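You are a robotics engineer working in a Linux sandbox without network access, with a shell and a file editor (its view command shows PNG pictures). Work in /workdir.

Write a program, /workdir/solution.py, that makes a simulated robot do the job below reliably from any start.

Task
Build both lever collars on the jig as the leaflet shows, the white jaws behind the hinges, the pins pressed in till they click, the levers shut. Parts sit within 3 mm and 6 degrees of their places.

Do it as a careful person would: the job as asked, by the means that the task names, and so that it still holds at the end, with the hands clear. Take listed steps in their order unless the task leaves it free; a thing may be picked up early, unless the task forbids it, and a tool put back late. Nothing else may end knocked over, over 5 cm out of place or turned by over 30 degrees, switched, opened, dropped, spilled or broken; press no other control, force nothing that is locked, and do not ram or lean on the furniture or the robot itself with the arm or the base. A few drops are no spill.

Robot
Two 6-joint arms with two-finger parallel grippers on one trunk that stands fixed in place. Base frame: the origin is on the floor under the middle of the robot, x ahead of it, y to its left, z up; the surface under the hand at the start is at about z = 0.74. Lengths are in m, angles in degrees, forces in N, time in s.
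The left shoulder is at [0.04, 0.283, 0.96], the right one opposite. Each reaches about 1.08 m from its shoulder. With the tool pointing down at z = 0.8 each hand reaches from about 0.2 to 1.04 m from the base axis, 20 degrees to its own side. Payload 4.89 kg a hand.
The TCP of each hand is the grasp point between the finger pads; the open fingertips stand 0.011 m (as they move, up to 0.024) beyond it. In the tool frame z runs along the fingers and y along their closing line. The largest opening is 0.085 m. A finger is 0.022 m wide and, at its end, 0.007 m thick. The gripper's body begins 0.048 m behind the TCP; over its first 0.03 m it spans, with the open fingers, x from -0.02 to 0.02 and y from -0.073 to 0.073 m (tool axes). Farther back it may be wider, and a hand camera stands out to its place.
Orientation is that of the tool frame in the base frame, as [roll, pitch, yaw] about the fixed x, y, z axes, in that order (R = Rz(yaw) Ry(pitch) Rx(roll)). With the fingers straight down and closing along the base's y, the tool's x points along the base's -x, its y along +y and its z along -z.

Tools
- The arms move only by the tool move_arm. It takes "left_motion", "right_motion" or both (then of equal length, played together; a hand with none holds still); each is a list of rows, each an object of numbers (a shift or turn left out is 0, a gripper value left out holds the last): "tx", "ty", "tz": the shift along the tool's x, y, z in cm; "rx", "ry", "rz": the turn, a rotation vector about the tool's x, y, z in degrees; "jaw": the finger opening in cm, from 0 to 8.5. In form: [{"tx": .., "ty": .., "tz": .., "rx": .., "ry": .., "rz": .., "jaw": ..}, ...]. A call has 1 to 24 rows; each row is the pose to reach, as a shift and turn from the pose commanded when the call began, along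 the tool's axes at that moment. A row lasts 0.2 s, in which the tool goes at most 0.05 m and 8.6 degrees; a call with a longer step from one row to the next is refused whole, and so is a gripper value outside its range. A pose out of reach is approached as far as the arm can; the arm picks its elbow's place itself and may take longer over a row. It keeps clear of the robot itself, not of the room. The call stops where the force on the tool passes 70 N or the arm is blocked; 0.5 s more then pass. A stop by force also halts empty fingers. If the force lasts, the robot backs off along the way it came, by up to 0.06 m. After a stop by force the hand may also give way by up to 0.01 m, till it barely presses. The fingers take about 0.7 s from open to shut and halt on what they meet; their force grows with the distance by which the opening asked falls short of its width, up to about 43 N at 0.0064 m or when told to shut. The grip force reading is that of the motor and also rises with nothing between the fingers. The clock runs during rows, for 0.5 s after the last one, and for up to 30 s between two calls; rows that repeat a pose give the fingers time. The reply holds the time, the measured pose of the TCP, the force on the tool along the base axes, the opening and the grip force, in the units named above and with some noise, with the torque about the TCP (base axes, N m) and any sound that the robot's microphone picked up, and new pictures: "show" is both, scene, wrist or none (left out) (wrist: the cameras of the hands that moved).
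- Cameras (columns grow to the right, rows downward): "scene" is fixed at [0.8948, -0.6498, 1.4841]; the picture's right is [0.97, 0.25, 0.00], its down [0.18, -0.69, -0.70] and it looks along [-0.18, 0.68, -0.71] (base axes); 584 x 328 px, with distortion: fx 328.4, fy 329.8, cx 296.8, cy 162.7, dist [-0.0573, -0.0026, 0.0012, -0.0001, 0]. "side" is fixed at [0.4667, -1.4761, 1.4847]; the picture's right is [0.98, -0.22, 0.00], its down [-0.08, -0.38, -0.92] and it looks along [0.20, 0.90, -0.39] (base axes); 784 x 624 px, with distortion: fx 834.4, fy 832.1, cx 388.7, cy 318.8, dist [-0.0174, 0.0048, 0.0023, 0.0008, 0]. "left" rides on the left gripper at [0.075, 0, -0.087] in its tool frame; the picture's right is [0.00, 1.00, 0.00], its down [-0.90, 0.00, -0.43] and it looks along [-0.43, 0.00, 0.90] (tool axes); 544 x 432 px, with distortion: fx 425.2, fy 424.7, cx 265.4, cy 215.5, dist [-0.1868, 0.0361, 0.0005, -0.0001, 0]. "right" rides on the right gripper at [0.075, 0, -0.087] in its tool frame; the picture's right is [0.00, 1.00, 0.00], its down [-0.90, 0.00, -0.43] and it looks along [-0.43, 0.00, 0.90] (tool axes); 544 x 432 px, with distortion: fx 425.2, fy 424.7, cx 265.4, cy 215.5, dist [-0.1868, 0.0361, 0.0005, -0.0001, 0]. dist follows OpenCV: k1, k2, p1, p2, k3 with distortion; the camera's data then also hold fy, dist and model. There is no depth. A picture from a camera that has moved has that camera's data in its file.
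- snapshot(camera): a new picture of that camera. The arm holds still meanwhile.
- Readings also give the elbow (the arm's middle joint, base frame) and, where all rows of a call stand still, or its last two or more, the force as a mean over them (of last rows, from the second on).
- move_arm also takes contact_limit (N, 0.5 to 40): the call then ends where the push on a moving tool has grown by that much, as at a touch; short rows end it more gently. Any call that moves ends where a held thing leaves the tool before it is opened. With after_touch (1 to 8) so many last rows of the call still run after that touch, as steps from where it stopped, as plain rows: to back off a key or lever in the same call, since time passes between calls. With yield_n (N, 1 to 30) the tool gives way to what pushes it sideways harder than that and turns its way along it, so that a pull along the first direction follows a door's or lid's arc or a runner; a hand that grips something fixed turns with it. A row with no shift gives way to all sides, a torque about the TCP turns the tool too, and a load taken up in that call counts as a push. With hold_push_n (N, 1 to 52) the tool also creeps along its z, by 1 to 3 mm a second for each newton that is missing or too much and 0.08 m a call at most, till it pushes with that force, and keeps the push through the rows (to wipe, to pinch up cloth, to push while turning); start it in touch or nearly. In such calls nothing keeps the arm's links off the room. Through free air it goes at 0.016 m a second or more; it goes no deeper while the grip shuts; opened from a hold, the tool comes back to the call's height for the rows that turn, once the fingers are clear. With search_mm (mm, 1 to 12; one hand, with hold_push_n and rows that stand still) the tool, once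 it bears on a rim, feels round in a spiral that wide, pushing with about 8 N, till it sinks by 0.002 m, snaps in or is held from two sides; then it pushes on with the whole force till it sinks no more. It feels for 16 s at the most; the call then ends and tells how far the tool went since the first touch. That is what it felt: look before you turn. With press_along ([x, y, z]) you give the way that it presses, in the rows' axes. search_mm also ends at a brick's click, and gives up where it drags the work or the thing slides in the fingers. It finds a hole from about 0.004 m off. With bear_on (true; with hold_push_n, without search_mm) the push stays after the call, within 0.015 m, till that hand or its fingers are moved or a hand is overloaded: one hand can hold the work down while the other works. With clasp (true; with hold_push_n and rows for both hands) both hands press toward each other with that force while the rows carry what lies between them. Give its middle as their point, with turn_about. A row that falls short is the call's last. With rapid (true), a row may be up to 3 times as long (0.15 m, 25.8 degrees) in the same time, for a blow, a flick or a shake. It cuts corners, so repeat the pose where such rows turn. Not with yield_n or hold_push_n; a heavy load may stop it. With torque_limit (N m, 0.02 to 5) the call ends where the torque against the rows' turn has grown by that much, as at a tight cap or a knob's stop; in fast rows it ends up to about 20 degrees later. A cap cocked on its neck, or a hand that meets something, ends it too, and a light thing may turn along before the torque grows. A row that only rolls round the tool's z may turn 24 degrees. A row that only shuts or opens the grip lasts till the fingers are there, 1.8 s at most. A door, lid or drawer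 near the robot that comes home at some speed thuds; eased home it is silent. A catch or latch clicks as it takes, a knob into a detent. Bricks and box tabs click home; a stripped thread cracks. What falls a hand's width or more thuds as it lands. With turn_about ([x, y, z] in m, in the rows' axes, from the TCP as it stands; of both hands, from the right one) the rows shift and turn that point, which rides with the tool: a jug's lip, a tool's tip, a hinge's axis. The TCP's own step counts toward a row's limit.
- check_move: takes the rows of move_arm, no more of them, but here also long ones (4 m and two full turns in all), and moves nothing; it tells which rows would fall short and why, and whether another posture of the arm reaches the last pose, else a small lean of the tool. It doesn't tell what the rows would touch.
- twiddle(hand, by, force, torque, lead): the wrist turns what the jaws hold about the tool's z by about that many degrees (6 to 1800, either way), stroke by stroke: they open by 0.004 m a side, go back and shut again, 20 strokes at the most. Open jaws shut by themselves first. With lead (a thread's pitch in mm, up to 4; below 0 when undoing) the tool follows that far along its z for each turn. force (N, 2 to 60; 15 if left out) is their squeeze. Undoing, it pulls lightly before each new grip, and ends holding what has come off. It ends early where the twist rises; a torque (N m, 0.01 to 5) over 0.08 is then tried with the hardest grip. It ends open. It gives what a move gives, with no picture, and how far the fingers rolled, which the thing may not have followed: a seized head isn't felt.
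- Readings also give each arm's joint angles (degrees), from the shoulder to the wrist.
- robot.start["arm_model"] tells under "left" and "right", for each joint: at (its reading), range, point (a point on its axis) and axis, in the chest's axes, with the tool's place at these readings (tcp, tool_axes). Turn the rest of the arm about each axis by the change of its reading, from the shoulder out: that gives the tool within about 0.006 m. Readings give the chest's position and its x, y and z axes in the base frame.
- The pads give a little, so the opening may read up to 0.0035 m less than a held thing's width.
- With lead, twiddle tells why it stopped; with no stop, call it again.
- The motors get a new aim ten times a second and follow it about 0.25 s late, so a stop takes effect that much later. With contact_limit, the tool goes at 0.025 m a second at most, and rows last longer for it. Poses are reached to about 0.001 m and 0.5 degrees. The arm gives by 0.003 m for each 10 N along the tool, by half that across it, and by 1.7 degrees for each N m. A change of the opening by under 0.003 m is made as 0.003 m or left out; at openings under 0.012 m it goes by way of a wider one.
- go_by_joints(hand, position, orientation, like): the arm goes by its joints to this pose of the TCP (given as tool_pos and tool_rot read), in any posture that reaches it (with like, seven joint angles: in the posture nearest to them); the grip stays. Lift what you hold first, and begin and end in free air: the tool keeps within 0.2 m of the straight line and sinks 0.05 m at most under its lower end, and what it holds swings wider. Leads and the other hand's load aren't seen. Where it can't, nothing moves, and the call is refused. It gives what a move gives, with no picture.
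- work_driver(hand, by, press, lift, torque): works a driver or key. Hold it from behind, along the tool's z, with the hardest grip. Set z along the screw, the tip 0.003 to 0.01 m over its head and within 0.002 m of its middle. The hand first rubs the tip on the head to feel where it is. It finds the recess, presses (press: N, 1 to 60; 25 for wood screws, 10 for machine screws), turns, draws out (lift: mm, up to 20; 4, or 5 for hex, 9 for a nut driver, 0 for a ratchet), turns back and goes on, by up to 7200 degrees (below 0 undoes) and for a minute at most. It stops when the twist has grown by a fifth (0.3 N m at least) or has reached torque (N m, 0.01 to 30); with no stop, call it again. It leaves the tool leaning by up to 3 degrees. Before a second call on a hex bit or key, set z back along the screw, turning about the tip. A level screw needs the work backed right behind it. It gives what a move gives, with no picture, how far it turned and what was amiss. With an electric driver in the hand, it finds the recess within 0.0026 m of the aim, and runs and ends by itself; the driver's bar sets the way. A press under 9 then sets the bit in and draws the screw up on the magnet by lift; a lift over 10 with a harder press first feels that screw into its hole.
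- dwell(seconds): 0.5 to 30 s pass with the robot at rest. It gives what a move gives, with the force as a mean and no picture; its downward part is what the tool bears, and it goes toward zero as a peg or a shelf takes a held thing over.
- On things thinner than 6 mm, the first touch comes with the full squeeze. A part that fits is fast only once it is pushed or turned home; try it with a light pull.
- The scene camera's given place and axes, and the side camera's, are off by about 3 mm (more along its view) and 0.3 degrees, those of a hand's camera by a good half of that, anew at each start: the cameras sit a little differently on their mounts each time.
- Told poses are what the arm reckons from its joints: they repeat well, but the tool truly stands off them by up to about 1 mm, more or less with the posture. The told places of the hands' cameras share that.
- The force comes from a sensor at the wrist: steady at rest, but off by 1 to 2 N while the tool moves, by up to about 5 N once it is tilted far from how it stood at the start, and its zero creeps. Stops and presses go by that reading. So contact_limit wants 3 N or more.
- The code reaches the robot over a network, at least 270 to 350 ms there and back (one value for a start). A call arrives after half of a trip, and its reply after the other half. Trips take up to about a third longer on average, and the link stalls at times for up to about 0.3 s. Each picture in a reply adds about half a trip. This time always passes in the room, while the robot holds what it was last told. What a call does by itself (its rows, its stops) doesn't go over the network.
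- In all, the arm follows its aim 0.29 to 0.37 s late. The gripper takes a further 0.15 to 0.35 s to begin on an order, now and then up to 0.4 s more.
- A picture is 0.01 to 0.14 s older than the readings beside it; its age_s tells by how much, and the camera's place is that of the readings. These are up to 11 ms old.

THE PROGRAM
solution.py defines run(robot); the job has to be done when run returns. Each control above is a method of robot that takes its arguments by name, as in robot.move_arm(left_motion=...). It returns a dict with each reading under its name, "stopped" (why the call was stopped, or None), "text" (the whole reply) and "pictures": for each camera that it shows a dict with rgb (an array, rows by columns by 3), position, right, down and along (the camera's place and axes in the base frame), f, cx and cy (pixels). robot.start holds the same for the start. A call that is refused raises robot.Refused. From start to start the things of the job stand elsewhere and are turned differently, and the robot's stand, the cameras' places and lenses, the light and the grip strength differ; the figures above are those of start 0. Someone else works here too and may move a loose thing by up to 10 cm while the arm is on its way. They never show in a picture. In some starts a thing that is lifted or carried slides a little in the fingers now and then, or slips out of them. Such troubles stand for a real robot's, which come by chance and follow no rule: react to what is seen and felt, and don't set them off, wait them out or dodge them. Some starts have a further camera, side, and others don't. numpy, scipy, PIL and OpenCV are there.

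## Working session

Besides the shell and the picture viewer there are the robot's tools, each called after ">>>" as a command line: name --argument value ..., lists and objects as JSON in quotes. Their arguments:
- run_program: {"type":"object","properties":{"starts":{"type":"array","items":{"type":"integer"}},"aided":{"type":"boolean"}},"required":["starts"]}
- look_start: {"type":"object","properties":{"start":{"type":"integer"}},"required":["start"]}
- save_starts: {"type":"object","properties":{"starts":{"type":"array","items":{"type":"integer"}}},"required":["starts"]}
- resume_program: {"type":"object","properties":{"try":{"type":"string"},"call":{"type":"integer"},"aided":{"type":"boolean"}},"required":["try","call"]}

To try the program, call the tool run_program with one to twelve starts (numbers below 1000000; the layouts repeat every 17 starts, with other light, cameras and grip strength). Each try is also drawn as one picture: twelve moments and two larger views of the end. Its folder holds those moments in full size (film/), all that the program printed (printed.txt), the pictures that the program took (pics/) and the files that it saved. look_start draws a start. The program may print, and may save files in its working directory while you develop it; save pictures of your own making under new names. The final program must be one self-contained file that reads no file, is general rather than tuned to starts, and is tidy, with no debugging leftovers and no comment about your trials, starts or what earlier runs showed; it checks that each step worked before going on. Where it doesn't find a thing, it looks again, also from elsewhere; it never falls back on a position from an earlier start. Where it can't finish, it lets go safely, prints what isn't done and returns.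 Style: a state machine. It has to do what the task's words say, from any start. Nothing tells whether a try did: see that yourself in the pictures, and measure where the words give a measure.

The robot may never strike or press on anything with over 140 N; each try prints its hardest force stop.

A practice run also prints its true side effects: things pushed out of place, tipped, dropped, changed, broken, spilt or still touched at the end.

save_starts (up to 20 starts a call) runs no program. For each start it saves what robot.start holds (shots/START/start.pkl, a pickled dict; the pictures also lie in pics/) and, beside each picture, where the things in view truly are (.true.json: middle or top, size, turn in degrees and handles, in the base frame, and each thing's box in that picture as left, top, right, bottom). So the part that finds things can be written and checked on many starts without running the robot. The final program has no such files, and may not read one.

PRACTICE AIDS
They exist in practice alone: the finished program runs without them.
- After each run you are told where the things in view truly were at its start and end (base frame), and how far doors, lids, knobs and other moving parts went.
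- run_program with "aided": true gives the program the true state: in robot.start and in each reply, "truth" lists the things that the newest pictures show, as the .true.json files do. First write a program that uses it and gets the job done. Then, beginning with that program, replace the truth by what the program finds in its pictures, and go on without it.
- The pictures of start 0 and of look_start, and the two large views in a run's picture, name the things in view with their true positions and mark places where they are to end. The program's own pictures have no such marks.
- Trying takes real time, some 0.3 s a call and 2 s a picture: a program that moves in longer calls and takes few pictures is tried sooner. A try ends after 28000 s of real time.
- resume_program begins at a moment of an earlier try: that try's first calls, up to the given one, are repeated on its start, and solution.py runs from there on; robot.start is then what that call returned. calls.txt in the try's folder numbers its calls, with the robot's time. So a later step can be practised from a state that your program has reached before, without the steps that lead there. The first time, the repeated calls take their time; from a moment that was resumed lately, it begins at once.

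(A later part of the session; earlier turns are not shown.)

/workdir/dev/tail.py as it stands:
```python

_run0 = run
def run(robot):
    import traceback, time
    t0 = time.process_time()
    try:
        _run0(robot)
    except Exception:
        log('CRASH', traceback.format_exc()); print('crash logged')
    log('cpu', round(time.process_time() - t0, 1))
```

```bash
cd /workdir && cat src/f_find.py src/g_plan.py; ps aux | grep t16 | head; cat /tmp/pin.txt | tail -n +19
```

```text
# ----------------------------------------------------------------------------
# Finding the parts in the pictures.
# ----------------------------------------------------------------------------

# How far a part may be from a guess: shifts and turns along the base axes.
FREE, UPRIGHT = (5, 5, 5, 7, 7, 10), (4, 4, 0.3, 0.05, 0.05, 8)


def moved(kind, at, v, axes=None):
    """The pose after a shift v[:3] and a turn v[3:] about the part's middle, along these axes or the base's."""
    frame = pose(apply(at, kind.middle), axes)
    return frame @ nudge(v) @ inv(frame) @ at


class Sighting:
    """A part's shape fitted to the views from a guess.  `belief` tells how well it agrees with them (0 to 1)."""

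    def __init__(self, kind, guess, views, others, spread, reaches=(8, 5, 3, 2), axes=None):
        middle = apply(guess, kind.middle)
        near = [t for t in others if t.kind in (BOARD, JIG) or np.linalg.norm(t.middle - middle) < kind.radius + 110]
        self.kind, self.at, self.belief, self.shown = kind, guess, 0.0, 0.0
        self.views = [view for view in views if view.inside(view.project(apply(guess, kind.skin[::5]))).mean() > 0.1]
        if not self.views:
            return
        self.fit = Fit(lambda v: [(view, view.at, [Thing(kind.shape, moved(kind, guess, v, axes))], near + view.hiding)
                                  for view in self.views], spread, reaches)
        self.at = moved(kind, guess, self.fit.v, axes)
        self.edges = self.fit.agree[self.fit.outline].sum() / max(self.fit.outline.sum(), 12)
        shares, grids = zip(*[pixels_on(Thing(kind.shape, self.at), view, near) for view in self.views])
        likenesses = np.concatenate([view.like(kind.stuff, grid) for view, grid in zip(self.views, grids)])
        self.shown, self.colour = sum(shares), likenesses.sum() / max(len(likenesses), 8)
        self.belief = self.edges * (1 if kind is JIG else self.colour ** 2)


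def pixels_on(thing, view, others, count=22):
    """The share of a thing that a view should show, and a grid of pixels that should show it."""
    pixels = view.project(apply(thing.at, thing.shape.corners))
    grid = spread_over(pixels.min(0), pixels.max(0), (count, count))
    grid = grid[thing.cast(view.at[:3, 3], view.rays(grid))[1] == thing.shape.stuffs[0]]
    shown = view.inside(grid) & (cast([thing] + others + view.hiding, view.at[:3, 3], view.rays(grid))[3] == 0)
    return shown.sum() / max(len(grid), 1), grid[shown]


def slot_filled(pad, views, others):
    """Whether the views show that a pad or jaw at this pose hides the ring behind it."""
    bare = []
    for view in views:
        grid = pixels_on(pad, view, others, 40)[1]
        bare.append(view.like(ORANGE, grid[cast(others, view.at[:3, 3], view.rays(grid))[1] == ORANGE]))
    bare = np.concatenate(bare)
    return len(bare) > 25 and bare.mean() < 0.55


def rested(world, kind, at):
    """The pose at rest on a level top that is close to this pose, if there is one."""
    down = max(kind.downs, key=lambda d: -(at[:3, :3] @ d)[2])
    points = apply(at, kind.skin)
    levels = world.level(points)
    laid = kind.laid(at, down, levels.max())
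    distance, angle = np.linalg.norm(apply(laid, kind.middle) - apply(at, kind.middle)), apart(laid, at)[1]
    return laid if distance < 3.5 and angle < 9 and np.mean(levels == levels.max()) > 0.5 else None


def squared(kind, at):
    """A pin's pose with its y level; it looks the same however it is turned about its axis."""
    if kind is not PIN or abs(at[2, 2]) > 0.999:
        return at
    y = unit(cross(at[:3, 2], -Z))
    return pose(at[:3, 3], np.c_[cross(y, at[:3, 2]), y, at[:3, 2]])


def settle(world, kind, guess, views, others):
    """Fits a part in any pose, tries the poses that look alike, and prefers rest on a level top."""
    best = Sighting(kind, guess, views, others, FREE)
    if best.belief > 0.15:
        rivals = [Sighting(kind, squared(kind, best.at) @ rival, views, others, FREE, (4, 2)) for rival in kind.rivals]
        best = max([best] + rivals, key=lambda s: s.belief)
        best.belief -= 0.16 if kind is PIN else 0.08
        for laid in (rested(world, kind, squared(kind, at)) for at in (best.at, guess)):
            if laid is not None:
                best = max(best, Sighting(kind, laid, views, others, UPRIGHT, (4, 2.5, 2)), key=lambda s: s.belief)
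    best.at = squared(kind, best.at)
    return best


class Clues:
    """The edges in a view that could belong to a kind of part and that the known things don't explain."""

    def __init__(self, view, kind, known, distance):
        self.view, self.power = view, 2 if kind.stuff in (WHITE, STEEL) else 1
        self.scale = view.focal[0] / distance
        covered = view.cover(known + view.hiding, (ORANGE, BLACK, WHITE, FINGER))
        if self.power == 2:
            free = 1 - cv2.dilate(covered | view.wireframe(known), np.ones((5, 5), np.uint8))
            slope = gradient(lightness(view.rgb), 1.0)
            sharp = np.maximum(np.abs(slope) - 1.15 * np.abs(gradient(lightness(view.rgb), 3.0)) - 0.004, 0)
            plain = cv2.dilate(view.likeness(kind.stuff), np.ones((3, 3), np.uint8))
            field = (slope / (np.abs(slope) + 1e-6)) ** 2 * np.tanh(sharp / 0.015) * free * plain
            self.field = 1.5 * ndimage.gaussian_filter(field, 0.55 * self.scale)
        else:
            blur = max(1.2, kind.radius / 18 * self.scale)
            self.field = -gradient(view.likeness(kind.stuff) * (1 - cv2.dilate(covered, np.ones((5, 5), np.uint8))), blur)
            self.field *= 2.5 * blur
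        self.field[[0, -1]] = self.field[:, [0, -1]] = 0

    def any_near(self, point, radius):
        x, y = self.view.project(point)
        box = np.clip(np.array([y, y, x, x]) + np.array([-1, 1, -1, 1]) * radius * self.scale, 0, None).astype(int)
        return np.sum(np.abs(self.field[box[0]:box[1], box[2]:box[3]]) > 0.3) > 30

    def votes(self, thing, middle, shifts):
        """How well the thing's outline meets the edges, for each shift of it."""
        pixels, outward, length = outline(self.view, thing)
        offsets = self.view.project(middle + shifts) - self.view.project(middle)
        x, y = (np.clip(pixels[:, k] + offsets[:, k, None] + 0.5, 0, self.view.size[k] - 1).astype(np.int32) for k in (0, 1))
        return ((self.field[y, x] @ outward.conj() ** self.power).real - 0.15 * len(pixels)) * length / self.scale


def outline(view, thing, size=160, every=6):
    """Pixels on a thing's outline, the outward direction at each, and the length that each stands for."""
    pixels = view.project(apply(thing.at, thing.shape.corners))
    zoom = (size - 4) / np.ptp(pixels, axis=0).max()
    corner = pixels.min(0) - 2 / zoom
    points = np.round((pixels - corner) * zoom).astype(np.int32)
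    mask = np.zeros((size, size), np.uint8)
    for own in np.split(points, np.cumsum([len(s.corners) for s in thing.shape.solids])[:-1]):
        cv2.fillConvexPoly(mask, cv2.convexHull(own), 1)
    loops = [c[:, 0] @ (1, 1j) for c in cv2.findContours(mask, cv2.RETR_LIST, cv2.CHAIN_APPROX_NONE)[0] if len(c) > 20]
    at = np.concatenate([loop[::every] for loop in loops])
    chord = np.concatenate([(np.roll(loop, -every // 2) - np.roll(loop, every // 2))[::every] for loop in loops])
    return np.c_[at.real, at.imag] / zoom + corner, 1j * chord / (np.abs(chord) + 1e-6), np.abs(chord).mean() / zoom


def gradient(image, blur):
    """The slope of a picture as complex numbers."""
    dy, dx = np.gradient(cv2.GaussianBlur(image.astype(np.float32), (0, 0), blur))
    return dx + 1j * dy


def perches(world, relief, kind, spot, reach, step):
    """Shifts within reach of a spot on the table, up to all heights at which a part may rest on something."""
    count, room = int(2 * reach / step) + 1, int(0.6 * kind.radius)
    shifts = spread_over((-reach, -reach, 0), (reach, reach, 64), (count, count, 17))
    feet = spot + shifts
    floor = np.min([world.level(feet + room * flat(angle)) for angle in range(0, 360, 90)], 0)
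    return shifts[(feet[:, 2] > floor - 2.5) & (relief.rise(feet[:, None], room) > -2.5)]


def guesses(world, relief, kind, clues, spots, reach, rests):
    """The most promising poses of a part within reach of the spots: at rest on a level top, or tilted from there."""
    def best_shifted(at, shifts):
        middle = apply(at, kind.middle)
        votes = sum((c.votes(Thing(kind.shape, at), middle, shifts) for c in clues if c.any_near(middle + shifts.mean(0), 1.5 * reach)),
                    np.zeros(len(shifts)))
        return votes.max(), pose(shifts[votes.argmax()]) @ at

    def distinct(found, count):
        chosen = []
        for votes, at in sorted(found, key=lambda f: -f[0]):
            if votes > 0 and len(chosen) < count and all(np.any(np.array(apart(at, other)) > (kind.radius / 2, 25))
                                                         for _, other in chosen):
                chosen.append((votes, at))
        return chosen

    step, found = kind.radius / 14, []
    places = [(spot, perches(world, relief, kind, spot, reach, step)) for spot in spots]
    for rest in rests:
        at_rest = [best_shifted(pose(spot) @ turn(Z, yaw) @ rest, shifts) for spot, shifts in places for yaw in range(0, 360, 10)]
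        found += distinct(at_rest, 12 // len(rests))
    shifts = spread_over((-2 * step,) * 3, (2 * step,) * 3, (7, 7, 5))
    turns = np.c_[np.zeros((6, 3)), np.r_[np.eye(3), -np.eye(3)]]
    climbed = []
    for votes, at in found:
        for angle in (14, 14, 7, 7):
            tilted = [best_shifted(moved(kind, at, v * angle), shifts) for v in turns]
            better = max(tilted, key=lambda f: f[0])
            votes, at = better if better[0] > 1.08 * votes else (votes, at)
        climbed.append((votes, at))
    return [at for _, at in distinct(climbed, 7)]


def plausible(world, relief, kind, at):
    """Whether a part could be at this pose: borne by something, and inside of nothing."""
    points = apply(at, kind.skin)
    return (world.in_work_area(points.mean(0)) and relief.rise(points, 2) > -5 and points[:, 2].min() > world.table - 4
            and all(np.mean(thing.gap(points) < -2.5) < 0.03 for thing in world.things()))


def pin_in_hole(world, views, around, radius):
    """The best sighting of a further pin that stands in a holder or a hinge, or leans in an upper lug."""
    known, mouth = world.things(), shift(z=RING_HEIGHT - 2.5)
    leaning = [mouth @ turn(flat(angle), 17) @ shift(z=-3.5) for angle in range(0, 360, 45)]
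    holes = [(world.board.at @ shift(x, y), [np.eye(4)]) for x, y in HOLDERS]
    holes += [(ring.at @ HINGE, leaning + [shift(z=z) for z in range(3, 34, 6)]) for ring in known if ring.kind is RING]
    sightings = [Sighting(PIN, hole @ stand, views, known, (0.7, 0.7, 1.5, 3, 3, 0.05), (6, 4, 2.5, 2))
                 for hole, stands in holes if np.linalg.norm((hole[:3, 3] - around)[:2]) < radius
                 and not any(t.kind is PIN and np.linalg.norm((t.middle - hole[:3, 3])[:2]) < 6 for t in known)
                 for stand in stands]
    return max((s for s in sightings if s.shown > 0.3 and s.belief > 0.3), key=lambda s: s.belief, default=None)


def search(world, kind, views, around, radius, hints=()):
    """The best sighting of a part of this kind, other than the known ones, within the radius of a point."""
    known, relief, reach = world.things(), Relief(world), 0.5 * kind.radius + 14
    clues = [Clues(view, kind, known, np.linalg.norm(view.at[:3, 3] - around)) for view in views]
    steps = np.arange(-20, 21) * 2 * reach
    spots = [np.r_[around[:2] + (x, y), world.table] for x in steps for y in steps if np.hypot(x, y) < radius + reach]
    spots = [spot for spot in spots if world.in_work_area(spot, reach)
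             and any(c.any_near(spot + (0, 0, 20), 1.5 * reach + 8) for c in clues)]
    best = pin_in_hole(world, views, around, radius) if kind is PIN else None
    for rests, enough in ((kind.rests[:kind.likely], 0.3), (kind.rests[kind.likely:], 0.55)):
        if best and best.belief > 0.5:
            break
        for guess in [*hints, *guesses(world, relief, kind, clues, spots, reach, rests)]:
            sighting = settle(world, kind, guess, views, known)
            if (sighting.shown > 0.7 and sighting.belief > max(enough, best.belief if best else 0)
                    and plausible(world, relief, kind, sighting.at)):
                best = sighting
    return best


def jig_guesses(view):
    """Poses of the jig that blue patches in a view suggest."""
    count, labels, stats, _ = cv2.connectedComponentsWithStats((view.likeness(BLUE) > 0.5).astype(np.uint8))
    for k in np.flatnonzero(stats[1:, cv2.CC_STAT_AREA] > 250) + 1:
        points = view.on_level(np.argwhere(labels == k)[:, ::-1], TABLE + BOARD_THICKNESS + JIG_THICKNESS)
        centre, (width, length), angle = cv2.minAreaRect(points[:, :2].astype(np.float32))
        if 40 < min(width, length) < 160 and max(width, length) < 290 and 400 < centre[0] < 1050 and abs(centre[1]) < 600:
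            yaw = (angle + 90 * (width > length) + 90) % 180 - 90
            yield shift(*centre, points[0, 2]) @ turn(Z, yaw)


def sight_jig(views):
    """The best sighting of the bare jig in these views, if any."""
    sightings = [Sighting(JIG, guess, [view], [], (15, 15, 0.3, 0.05, 0.05, 8), (14, 9, 5, 3))
                 for view in views for guess in jig_guesses(view)]
    return max(sightings, key=lambda s: s.belief * s.shown, default=None)


def calibrate(views, jig, others):
    """How a hand's camera truly sits and where the jig is, from views of the jig between the open fingers."""
    opening = np.mean([view.opening for view in views])
    h, t = opening / 2, fingertip(opening)
    links = [((-11, h + 7, t - 40), (13, h + 20, t - 11)), ((-20, h - 3, t - 60), (20, h + 31, t - 36))]
    pads, links = finger_shape(opening), box_shape(FINGER, mirrored(links))

    def jig_at(v):
        return jig @ nudge(np.r_[v[6:9], 0, 0, v[9]])

    def scenes(v):
        return [scene for view in views for camera in [view.at @ nudge(v[:6])] for scene in (
            (view, camera, [Thing(JIG.shape, jig_at(v))], others + view.hiding),
            (view, camera, [Thing(pads, view.tool)], [Thing(links, view.tool)]))]

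    fit = Fit(scenes, (1.8, 1.8, 3, 0.2, 0.2, 0.2, 5, 5, 2, 2), (12, 8, 5, 3, 2))
    return fit.v[:6], jig_at(fit.v), fit.score


# ----------------------------------------------------------------------------
# Planning: which hand takes a part how, and from where to look.
# ----------------------------------------------------------------------------

OPEN_GRIPPER, SHUT_GRIPPER = Gripper(85, 85), Gripper(0, 0)
REGRASP = 7.0    # the cost of setting a part down and taking it anew


def effort(hand, tools, gripper, relief):
    """A cost for each of these tool poses: low if easy and clear, infinite if out of reach or in collision."""
    lean = np.degrees(np.arccos(np.clip(-tools[:, 2, 2], -1, 1)))
    cost = np.where((lean < 76) & (np.abs(tools[:, 2, 1]) < 0.42), (lean / 28) ** 2, np.inf)
    rows = np.flatnonzero(np.isfinite(cost))
    posture = Posture(hand, tools[rows])
    cost[rows] += np.maximum(posture.strain, Posture(hand, shift(z=55) @ tools[rows]).strain)
    cost[rows[relief.rise(posture.joints, 60) > -62]] = np.inf
    cost[rows[np.maximum(posture.joints[..., 1].max(-1) + 65, tools[rows, 1, 3] + 115) > relief.wall]] = np.inf
    for points, margins in ((gripper.fingers, ((0, 0.4, np.inf), (2, 0.4, 2.0), (5, 2.0, 0.7))),
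                            (gripper.body, ((7, 3.0, np.inf), (7, 12.0, 1.0)))):
        rows = np.flatnonzero(np.isfinite(cost))
        for chunk in np.array_split(rows, len(rows) // 1500 + 1):
            placed = carried(tools[chunk], points)
            for sideways, above, penalty in margins:
                cost[chunk[relief.rise(placed, sideways) > -above]] += penalty
    return cost


def easiest(hands, tools, gripper, relief, extra=0.0):
    """The hand that takes one of these poses most easily, and which one.  `tools` may be paths of poses."""
    tools = np.asarray(tools).reshape(len(tools), -1, 4, 4)
    costs = np.array([np.max([effort(hand, T, gripper, relief) for T in tools.swapaxes(0, 1)], 0) + extra + hand.parked
                      + np.abs(Posture(hand, tools[:, 0]).roll - Posture(hand, hand.aim).roll) / 200 for hand in hands])
    h, k = np.unravel_index(costs.argmin(), costs.shape)
    if not np.isfinite(costs[h, k]):
        raise Trouble("no hand can get there")
    return hands[h], k


def vantage(hands, world, points, distance, earlier=()):
    """A hand and its pose for a clear look at these points, from another side than the earlier views."""
    target, tools, extra = points.mean(0), [], []
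    for yaw, tilt in itertools.product(range(-180, 180, 20), (0, -15, 15, 30)):
        tool = turn(Z, yaw) @ turn(Y, -tilt) @ DOWN
        camera = tool @ CAMERA
        sight = camera[:3, :3] @ unit((0, -0.08, 1))
        eye = target - distance * sight
        others = [t for t in world.things() if t.gap(points).min() > -1] if len(points) > 1 else []
        hidden = cast(others, eye, unit(points - eye))[0] < np.linalg.norm(points - eye, axis=1) - 3
        seen = sum(np.exp(-(angle_between(sight, target - view.at[:3, 3]) / 35) ** 2) for view in earlier)
        tools.append(pose(eye - camera[:3, 3]) @ tool)
        extra.append(6 * hidden.mean() + 4 * seen)
    hand, k = easiest(hands, tools, OPEN_GRIPPER, Relief(world), np.array(extra))
    return hand, tools[k]


def free_spots(world, relief, kind, near):
    """A few places on the board with room for a part, spread out and near these points."""
    x, y = 130 - 0.7 * kind.radius, 350 - kind.radius
    grid = apply(world.board.at, spread_over((-x, -y, 0), (x, y, 0), (13, 41, 1)))
    cramped = sum(relief.rise(grid[:, None], int(kind.radius) + room) > 1 for room in (4, 18, 32))
    costs = np.where(cramped == 3, np.inf, cramped) + sum(np.linalg.norm(grid - point, axis=1) for point in near) / 200
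    spots = []
    for k in np.argsort(costs):
        if np.isfinite(costs[k]) and len(spots) < 5 and all(np.linalg.norm(grid[k] - s) > 70 for s, _ in spots):
            spots.append((grid[k], costs[k]))
    return spots


class Leg:
    """The cheapest next move of a part toward its seat: there, or to a place where it is taken anew.

    `stations` are the poses of the part, near its seat, at which the gripper must be clear.  `spin` turns
    the part onto itself at the start, `goal_spin` at the goal; `via` is None if the move ends at the seat.
    """

    def __init__(self, world, hands, part, stations, relay=False, whim=0.0):
        self.part, self.kind, self.relief = part, part.kind, Relief(world, part)
        self.ways = [(hand, grip, *grasps) for grip in part.kind.grips if relay or grip.exact
                     for grasps in [self.grasps(grip, relay)] for hand in hands]
        columns = [(hand, grip, tool) for hand, grip, tools, _ in self.ways for tool in tools]
        grasp = np.concatenate([costs + 0.5 * hand.parked for hand, _, _, costs in self.ways])
        grasp += whim * np.random.default_rng().random(len(grasp))
        exact = np.array([grip.exact for _, grip, _ in columns])
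        start, spins = self.efforts([part.at], np.isfinite(grasp))
        goal, goal_spins = self.efforts(stations, exact & (np.isfinite(start) | relay))
        onward, vias = goal, [None] * len(goal)
        if relay:
            onward, vias = self.relays(world, grasp, goal, stations[0])
        k = np.argmin(start + grasp + onward)
        self.cost, self.via = (start + grasp + onward)[k], vias[k]
        self.hand, self.grip, self.tool = columns[k]
        self.spin, self.goal_spin = part.kind.alike[spins[k]], part.kind.alike[goal_spins[k]]

    def grasps(self, grip, relay):
        """The grip's grasps, with those that suit the part as it lies now or at a stop, and their costs."""
        lowest = max(self.kind.alike, key=lambda spin: -(self.part.at @ spin)[2, 0])
        tools = [grip.nominal, grip.lifted(self.part.at @ lowest, self.relief.rise)]
        if relay:
            tools += [grip.lifted(rest, lambda points: -points[..., 2].min(-1)) for rest in self.kind.rests[:self.kind.likely]]
        return grip.rated(np.concatenate(tools))

    def efforts(self, poses, wanted):
        """For each wanted grasp: the effort to hold the part at all these poses, and the best turn onto itself."""
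        alike = np.array(self.kind.alike)
        costs, first = np.full((len(alike), len(wanted)), np.inf), 0
        for hand, grip, tools, _ in self.ways:
            rows = np.flatnonzero(wanted[first:first + len(tools)])
            spun = (alike[:, None] @ tools[rows]).reshape(-1, 4, 4)
            worst = np.max([effort(hand, at @ spun, grip.gripper, self.relief) for at in poses], 0)
            costs[:, first + rows] = worst.reshape(len(alike), -1)
            first += len(tools)
        return costs.min(0), costs.argmin(0)

    def relays(self, world, grasp, goal, seat):
        """For each grasp: the least cost from taking the part so to its seat, with up to two stops, and the first stop."""
        stops, fares = [], []
        for spot, cost in free_spots(world, self.relief, self.kind, (self.part.middle, seat[:3, 3])):
            for rest, yaw in itertools.product(self.kind.rests[:self.kind.likely], range(0, 360, 30)):
                stops.append(pose(spot) @ turn(Z, yaw) @ rest)
                fares.append(REGRASP + cost)
        if not stops:
            return goal, [None] * len(goal)
        there, spins = map(np.array, zip(*[self.efforts([at], np.isfinite(grasp)) for at in stops]))
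        onward = goal
        for _ in range(2):
            through = there + (np.array(fares) + (there + grasp + onward).min(1))[:, None]
            onward = np.minimum(goal, through.min(0))
        return onward, [None if goal[k] <= through[m, k] else stops[m] @ self.kind.alike[spins[m, k]]
                        for k, m in enumerate(through.argmin(0))]
agent     7704  0.0  0.0   7696  3280 ?        S    21:51   0:00 timeout 550 python dev/t16.py pin
agent     7805  0.0  0.0   4320  2664 ?        S    21:54   0:00 grep t16
start63 36 pin r135 old b0.57 e1.6 t84/84 | new b0.57 e1.5 t84/84 11s
start63 44 pin r25 old b0.58 e2.0 t84/84 | new b0.58 e2.0 t84/84 2s
```

```bash
cd /workdir && cat dev/hooks.py dev/build.sh dev/ed.py dev/sum.sh; ls runs; ls dev
```

```text
# ---- development hooks (not part of the final program) ----
import pickle as _pickle, time as _time, os as _os
np.set_printoptions(precision=1, suppress=True, linewidth=220)
_OUT = globals().get("_OUT", ".")
_LOG = open(_OUT + "/log.txt", "w"); _TR = open(_OUT + "/trace.txt", "w"); _REC = open(_OUT + "/replies.pk", "wb")
_N = [0]; _JOB = []; _CAP = [2200, 7]
def log(*a):
    print(f"[{_N[0]}]", *a, file=_LOG, flush=True)
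note = lambda *a: log("##", *a)
def _record(reply, control, arguments):
    r = dict(reply)
    r["pictures"] = {k: {a: b for a, b in p.items() if a != "rgb"} for k, p in (reply.get("pictures") or {}).items()}
    _pickle.dump((control, arguments, r), _REC); _REC.flush()
_call0, _init0 = Link.call, Link.__init__
def _init(self, robot):
    _init0(self, robot); _record(robot.start, "start", {})
Link.__init__ = _init
def _call(self, control, **arguments):
    reply = _call0(self, control, **arguments)
    _N[0] += 1
    _record(reply, control, arguments)
    R = self.readings
    extra = [l for l in reply["text"].split("\n") if not l.startswith(("left", "right", "chest", "time", "stopped in"))]
    s = ""
    for h in ("left", "right"):
        if h + "_motion" in arguments or (control == "dwell"):
            s += f" {h[0]}{len(arguments.get(h + '_motion', ()))} p{np.array(R[h + '_tool_pos']) * 1000} r{R[h + '_tool_rot']} F{R[h + '_ft_force']} w{R[h + '_grip_width'] * 1000:.1f}"
    print(f"[{_N[0]}] t{R['time']}{s}", {k: v for k, v in arguments.items() if not k.endswith("_motion") and k != "press_along"} or "", "STOP " + reply["stopped"][:80] if reply["stopped"] else "", extra or "", file=_TR, flush=True)
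    return reply
Link.call = _call
_NAMES = dict(ring="collar ring", lever="cam lever", pad="rubber pad", jaw="clamp jaw", pin="hinge pin", jig="collar jig", board="collar board")
def _truth(kind, at):
    T = [t for t in _JOB[0].link.readings.get("truth", []) if t["name"] == _NAMES[kind.name] and "size" in t]
    if not T: return ""
    m = apply(at, kind.middle)
    t = min(T, key=lambda t: np.linalg.norm(np.array(t["centre"]) * 1000 - m))
    return f"T:{m - np.array(t['centre']) * 1000} yaw {wrap(heading(at[:3, 0]) - t['yaw']):.1f} tilt {angle_between(at[:3, 2], Z):.0f}/{t['tilt']}"
def _pose(at):
    return f"{at[:3, 3]} y{heading(at[:3, 0]):.1f} t{angle_between(at[:3, 2], Z):.1f}"
_jobinit = Job.__init__
def _ji(self, robot):
    _JOB[:] = [self]; _jobinit(self, robot)
Job.__init__ = _ji
def _wrap_state(name):
    f = getattr(Job, name)
    def g(self):
        t0 = _time.process_time()
        log(f"> {name} t{self.link.readings['time']:.0f}")
        if self.link.readings['time'] > _CAP[0] or self.troubles > _CAP[1]: raise SystemError("dev cap")
        r = f(self)
        if name == "plan":
            L = self.leg
            T = L.part.at @ L.spin @ L.tool
            log(f"  leg {L.hand.name} cost {L.cost:.1f} grip {L.kind.grips.index(L.grip)} part {_pose(L.part.at)} lean {angle_between(T[:3, 2], -Z):.0f} roll {float(Posture(L.hand, T).roll):.0f} via {None if L.via is None else _pose(L.via)} cpu {_time.process_time() - t0:.1f}")
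        if name == "survey":
            log("  mounts", *(np.array2string(h.mount, precision=3) for h in self.hands))
            for p in [self.world.jig, self.world.board] + self.world.parts: log("  ", p.kind.name, p.known, _pose(p.at))
        return r
    g.__name__ = name
    setattr(Job, name, g)
for _n in "find_jig survey locate plan approach pick set_down insert slide_in align check check_again press square shut inspect recover finish".split():
    _wrap_state(_n)
_SIGHTS = []
_sight0 = Job.sight
def _sight(self, part, views, spread, guess=None, **o):
    s = _sight0(self, part, views, spread, guess, **o)
    s.n, s.before = _N[0], part.at
    if _os.environ.get("KEEP"): _SIGHTS.append(s)
    if s.views:
        log(f"    sight {part.kind.name}{'*' if part is self.held else ''} b{s.belief:.2f} e{s.edges:.2f} c{s.colour:.2f} n{s.fit.count} d{np.r_[s.at[:3, 3] - part.at[:3, 3], wrap(heading(s.at[:3, 0]) - heading(part.at[:3, 0]))]} {_truth(part.kind, s.at)}")
    else: log("    sight", part.kind.name, "out of view")
    return s
Job.sight = _sight
_measure0 = Job.measure
def _measure(self, step, views):
    r = _measure0(self, step, views)
    log(f"  measure {step.name}: {r} err {step.error(step.part.at)}")
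    return r
Job.measure = _measure
_search0 = search
def search(world, kind, views, around, radius, hints=()):
    t0 = _time.process_time(); s = _search0(world, kind, views, around, radius, hints)
    log(f"  search {kind.name} at {around} cpu {_time.process_time() - t0:.1f}", s and f"b{s.belief:.2f} {_pose(s.at)} {_truth(kind, s.at)}")
    if s and _os.environ.get("KEEP"): s.n = _N[0]; _SIGHTS.append(s)
    return s
_feel0 = Job.feel
def _feel(self, *a, **k):
    r = _feel0(self, *a, **k)
    if self.held and self.step: log(f"    feel {r} err {self.step.error(self.held.at)} F{self.hand.force}")
    elif r: log(f"    feel touched, short by {self.hand.tool[:3, 3] - a[-1][:3, 3]} F{self.hand.force}")
    return r
Job.feel = _feel
_cal0 = calibrate
def calibrate(*a):
    r = _cal0(*a); log("  calibrate", r[0], _pose(r[1]), round(r[2], 2), _truth(JIG, r[1])); return r
#!/bin/sh
# dev/build.sh        -> solution.py with dev logging;  dev/build.sh final -> clean solution.py
cd /workdir
if [ "$1" = final ]; then cat src/[a-z]_*.py > solution.py; else cat src/[a-z]_*.py dev/hooks.py "$@" dev/tail.py > solution.py; fi
python -m py_compile solution.py && wc -l solution.py
class Ed:
    def __init__(s,p): s.p='/workdir/'+(p if '/' in p else __import__('glob').glob(f'/workdir/src/{p}_*.py')[0][9:]); s.s=open(s.p).read()
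    def rep(s,a,b):
        assert s.s.count(a)==1,(s.s.count(a),a); s.s=s.s.replace(a,b); return s
    def between(s,a,b,new):
        assert s.s.count(a)==1,(s.s.count(a),a); i=s.s.index(a); j=s.s.index(b,i); s.s=s.s[:i]+new+s.s[j:]; return s
    def __enter__(s): return s
    def __exit__(s,t,*a):
        if t is None: open(s.p,'w').write(s.s)
#!/bin/sh
# summary of troubles in the logs of a run
for d in /workdir/runs/$1*; do echo "== $(basename $d) $(tail -1 $d/log.txt | cut -c1-40)"; grep -E "trouble|amiss|can't|> check_again|> set_down|CRASH|Error" $d/log.txt | cut -c1-110 | head -${2:-12}; done
002_start2
003_start2
004_start9
005_start9
006_start9
007_start0
007_start5
007_start7
007_start9
008_start0
008_start3
009_start3
011_start7
012_start18
012_start21
012_start27
012_start28
012_start30
012_start31
012_start33
013_start2
014_start19
014_start20
014_start25
015_start34
015_start35
015_start38
015_start41
015_start44
015_start47
015_start48
015_start50
016_start53
016_start54
016_start56
016_start57
016_start58
016_start59
016_start60
016_start62
016_start63
016_start65
016_start66
016_start67
base0.py
build.sh
cal1.py
cal2.py
cal3.py
cal4.py
col.py
debug.py
drops.sh
e1.py
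e2.py
e3.py
e4.py
e5.py
e6.py
e7.py
ed.py
grab.py
hooks.py
layouts.py
lib.py
mont.py
pics.py
pk.py
rect.py
replay.py
shapes0.py
sum.sh
t1.py
t10.py
t11.py
t12.py
t13.py
t14.py
t15.py
t16.py
t2.py
t3.py
t4.py
t5.py
t6.py
t7.py
t8.py
t9.py
tail.py
yaws.py
```

```bash
cd /workdir && dev/sum.sh 016 2>&1 | cut -c1-220 | head -120
```

```text
== 016_start53 [402] cpu 130.1
[264] ## trouble: the fingers missed the lever
== 016_start54 [382] cpu 133.6
== 016_start56 [417] cpu 156.6
[314] > set_down t784
== 016_start57 [406] cpu 138.7
== 016_start58 [526] cpu 210.2
[234] ## trouble: the pad has left the fingers
[302] ## trouble: the pad has left the fingers
[319] > set_down t816
[381] > set_down t948
[397] > set_down t984
[400] ## trouble: the lever has left the fingers
[462] > set_down t1139
== 016_start59 [400] cpu 145.7
== 016_start60 [433] cpu 132.5
[356] > set_down t811
[358] ## trouble: the pin has left the fingers
== 016_start62 [433] cpu 147.5
[349] > set_down t818
[350] ## trouble: the pin has left the fingers
[368] > set_down t866
== 016_start63 [495] cpu 266.1
[298] > set_down t672
[385] > check_again t841
[389] ## trouble: the pin is not in its seat
[470] ## a pin can't be found
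== 016_start65 [510] cpu 205.0
[61] ## trouble: the ring has left the fingers
[95] ## trouble: the ring has left the fingers
[321] > set_down t815
[366] > set_down t916
[382] > set_down t950
== 016_start66 [468] cpu 172.3
[191] ## trouble: the pad has left the fingers
[329] ## trouble: the fingers missed the lever
[396] > set_down t980
== 016_start67 [481] cpu 193.3
[85] ## trouble: the ring has left the fingers
[262] ## trouble: the pad has left the fingers
[263] > check_again t674
[267] ## trouble: the pad is not in its seat
[376] ## trouble: the fingers missed the pin
[417] > set_down t1043
```

```bash
cd /workdir; cat /tmp/pin.txt | tail -n +19; ps aux | grep t16 | head -3; awk '/\[3[6-9][0-9]\]/' runs/016_start63/log.txt | cut -c1-200 | head -70
```

```text
start63 36 pin r135 old b0.57 e1.6 t84/84 | new b0.57 e1.5 t84/84 11s
start63 44 pin r25 old b0.58 e2.0 t84/84 | new b0.58 e2.0 t84/84 2s
start63 394 pin r135 old None | new b0.45 e1.3 t18/18 21s
start63 399 pin r135 old None | new b0.39 e1.1 t17/18 20s
start63 404 pin r135 old None | new None 16s
start63 408 pin r135 old None | new None 14s
start63 412 pin r135 old None | new None 24s
start63 417 pin r135 old None | new b0.34 e245.6 t99/0 25s
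start63 422 pin r135 old None | new b0.56 e1.0 t16/18 1s
start63 426 pin r135 old b0.34 e240.4 t84/18 | new None 17s
start63 432 pin r25 old None | new None 1s
start63 436 pin r135 old None | new None 28s
start63 440 pin r135 old None | new None 24s
start63 444 pin r135 old None | new None 14s
start63 449 pin r135 old None | new None 8s
start63 455 pin r135 old None | new None 9s
start63 460 pin r135 old None | new None 23s
start63 465 pin r135 old None | new None 7s
start63 470 pin r135 old None | new None 3s
start66 41 pin r135 old None | new b0.72 e0.7 t84/84 11s
start66 46 pin r135 old b0.67 e0.5 t84/84 | new b0.67 e0.5 t84/84 8s
start66 52 pin r25 old b0.57 e0.1 t84/84 | new b0.57 e0.1 t84/84 2s
start66 412 pin r25 old b0.67 e0.6 t84/84 | new b0.67 e0.6 t84/84 1s
start67 43 pin r135 old b0.71 e1.0 t84/84 | new b0.71 e1.0 t84/84 9s
start67 50 pin r25 old b0.33 e1.0 t84/84 | new None 4s
start67 54 pin r135 old b0.44 e0.8 t84/84 | new b0.47 e2.1 t84/84 14s
start67 61 pin r25 old b0.56 e0.2 t84/84 | new b0.56 e0.2 t84/84 2s
start67 385 pin r25 old b0.60 e0.6 t84/84 | new b0.60 e0.6 t84/84 2s
agent     8055  0.0  0.0   4320  2632 ?        S    22:02   0:00 grep t16
[364]     sight jig b0.77 e0.77 c0.54 n218 d[0.5 0.  1.1 0. ] T:[-0.   0.6  0.2] yaw 90.0 tilt 0/0
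[364]     sight ring b0.64 e0.80 c0.89 n166 d[ 0.3 -0.1  0.8  0.3] T:[ 0.8 -0.1  0.6] yaw 0.7 tilt 0/0
[364]     sight pin* b0.75 e0.75 c1.00 n34 d[-0.4  1.8 -3.1 -0. ] T:[ 0.4  1.6 -3.1] yaw -123.5 tilt 2/1
[364]     sight pin* b0.79 e0.79 c1.00 n33 d[-0.4  1.6 -4.9  0. ] T:[ 0.3  1.6 -4.8] yaw -123.5 tilt 1/1
[364]     sight pin* b0.74 e0.74 c1.00 n31 d[-0.3  1.1 -6.9 -0. ] T:[ 0.4  1.5 -6.8] yaw -123.5 tilt 0/1
[364]     sight pin* b0.73 e0.73 c1.00 n32 d[-0.1  0.7 -8.8  0. ] T:[ 0.5  1.4 -8.7] yaw -123.5 tilt 1/1
[366]     feel True err [ 0.1  0.1 30.8  0.1  0.1 -0.3] F[ 0.8 -0.8  1.6]
[368]     sight jig b0.77 e0.77 c0.48 n209 d[-0.2  0.1  1.2  0. ] T:[-0.2  0.7  0.3] yaw 90.0 tilt 0/0
[368]     sight ring b0.60 e0.86 c0.84 n195 d[-0.1 -0.1  1.1 -0.1] T:[ 0.6 -0.1  0.9] yaw 0.6 tilt 0/0
[368]     sight pin* b0.76 e0.76 c1.00 n35 d[-0.2  0.7  0.4 -0. ] T:[-0.1  2.4 -4.2] yaw -124.1 tilt 1/2
[368]     sight pin* b0.85 e0.85 c1.00 n36 d[-0.2  0.6 -0.3  0. ] T:[-0.1  2.5 -5. ] yaw -124.1 tilt 1/2
[368]     sight pin* b0.80 e0.80 c1.00 n33 d[ 0.  -0.2 -2.9 -0. ] T:[-0.1  2.2 -7.6] yaw -124.1 tilt 1/2
[368]     sight pin* b0.66 e0.66 c1.00 n32 d[ 0.1 -0.7 -5.9  0. ] T:[ -0.1   2.1 -10.6] yaw -124.1 tilt 2/2
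[370]     feel True err [ 0.4 -1.  30.3 -0.3 -0.  -0.1] F[ 1.3 -1.   2. ]
[373]     feel True err [ 0.8  0.1 30.2  0.1  0.2  0.4] F[ 0.8 -0.5  1. ]
[376]     feel True err [ 0.3  1.  30.3 -0.3 -0.  -0.2] F[ 0.7 -1.1  0.6]
[379]     feel True err [-1.5 -0.2 30.1  0.1  0.2 -0.1] F[ 1.1 -0.4  1.3]
[382]     feel True err [ 0.8 -1.4 24.   0.2 -0.2  0.2] F[ 1.1 -0.2  1.1]
[383] > check t837
[385]     sight jig b0.79 e0.79 c0.57 n322 d[-0.1 -0.2  1.4  0. ] T:[-0.3  0.5  0.5] yaw 90.0 tilt 0/0
[385]     sight ring b0.60 e0.80 c0.86 n253 d[-0.2 -0.2  1.3  0.7] T:[0.3 0.3 1.1] yaw 0.3 tilt 0/0
[385]     sight pin b0.00 e0.00 c0.09 n26 d[  0.5  -2.4 -24.   75.5] T:[ -2.7  -4.9 -28.1] yaw -43.7 tilt 0/18
[385]     sight pin b0.00 e0.00 c0.11 n26 d[  0.5  -2.4 -18.   75.5] T:[ -2.7  -4.9 -22.1] yaw -43.7 tilt 0/18
[385]     sight pin b0.00 e0.02 c0.16 n27 d[  0.6  -2.2 -11.6  75.5] T:[ -2.4  -4.5 -15.6] yaw -43.7 tilt 1/18
[385]     sight pin b0.00 e0.03 c0.16 n26 d[ 0.6 -2.3 -5.6 75.5] T:[-2.5 -4.5 -9.7] yaw -43.7 tilt 1/18
[385]     sight pin b0.00 e0.08 c0.18 n25 d[ 0.7 -2.4  0.3 75.5] T:[-2.2 -4.8 -3.8] yaw -43.7 tilt 1/18
[385]     sight pin b0.00 e0.12 c0.16 n23 d[ 0.8 -2.5  6.1 75.5] T:[-2.  -5.1  2.1] yaw -43.7 tilt 1/18
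[385]   measure pin of ring 2: False err [ 0.5 -2.4 24.   0.2 -0.2 -0.5]
[385] > check_again t841
[389]     sight jig b0.73 e0.73 c0.76 n524 d[0.2 0.9 0.9 0. ] T:[-0.1  1.4  0. ] yaw 90.1 tilt 0/0
[389]     sight ring b0.72 e0.80 c0.95 n836 d[-0.2 -0.3  1.1 -0.1] T:[0.3 1.  0.8] yaw 0.3 tilt 0/0
[389]     sight pin b0.01 e0.13 c0.20 n46 d[  0.7  -1.8 -24.8  75.4] T:[ -2.3  -4.4 -28.9] yaw -43.7 tilt 1/18
[389]     sight pin b0.03 e0.26 c0.32 n50 d[  0.2  -1.6 -15.3  75.4] T:[ -3.2  -4.2 -19.4] yaw -43.7 tilt 1/18
[389]     sight pin b0.02 e0.24 c0.31 n50 d[  0.3  -1.6 -15.   75.4] T:[ -3.2  -4.2 -19.1] yaw -43.7 tilt 1/18
[389]     sight pin b0.04 e0.22 c0.44 n64 d[ 1.1 -1.6 -5.6 75.4] T:[-2.2 -3.9 -9.6] yaw -43.7 tilt 1/18
[389]     sight pin b0.04 e0.22 c0.43 n77 d[ 1.  -1.9  0.7 75.4] T:[-2.1 -4.  -3.3] yaw -43.7 tilt 1/18
[389]     sight pin b0.04 e0.21 c0.41 n81 d[ 1.2 -2.   4.2 75.4] T:[-2.2 -4.   0.2] yaw -43.7 tilt 1/18
[389]   measure pin of ring 2: False err [ 0.5 -1.7 24.   0.2 -0.2 -0.4]
[389] ## trouble: the pin is not in its seat
[389] > recover t852
[390] > locate t855
[394]   search pin at [ 737.9 -167.4  752.7] cpu 10.8 None
[399]   search pin at [ 737.9 -167.4  752.7] cpu 10.9 None
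```

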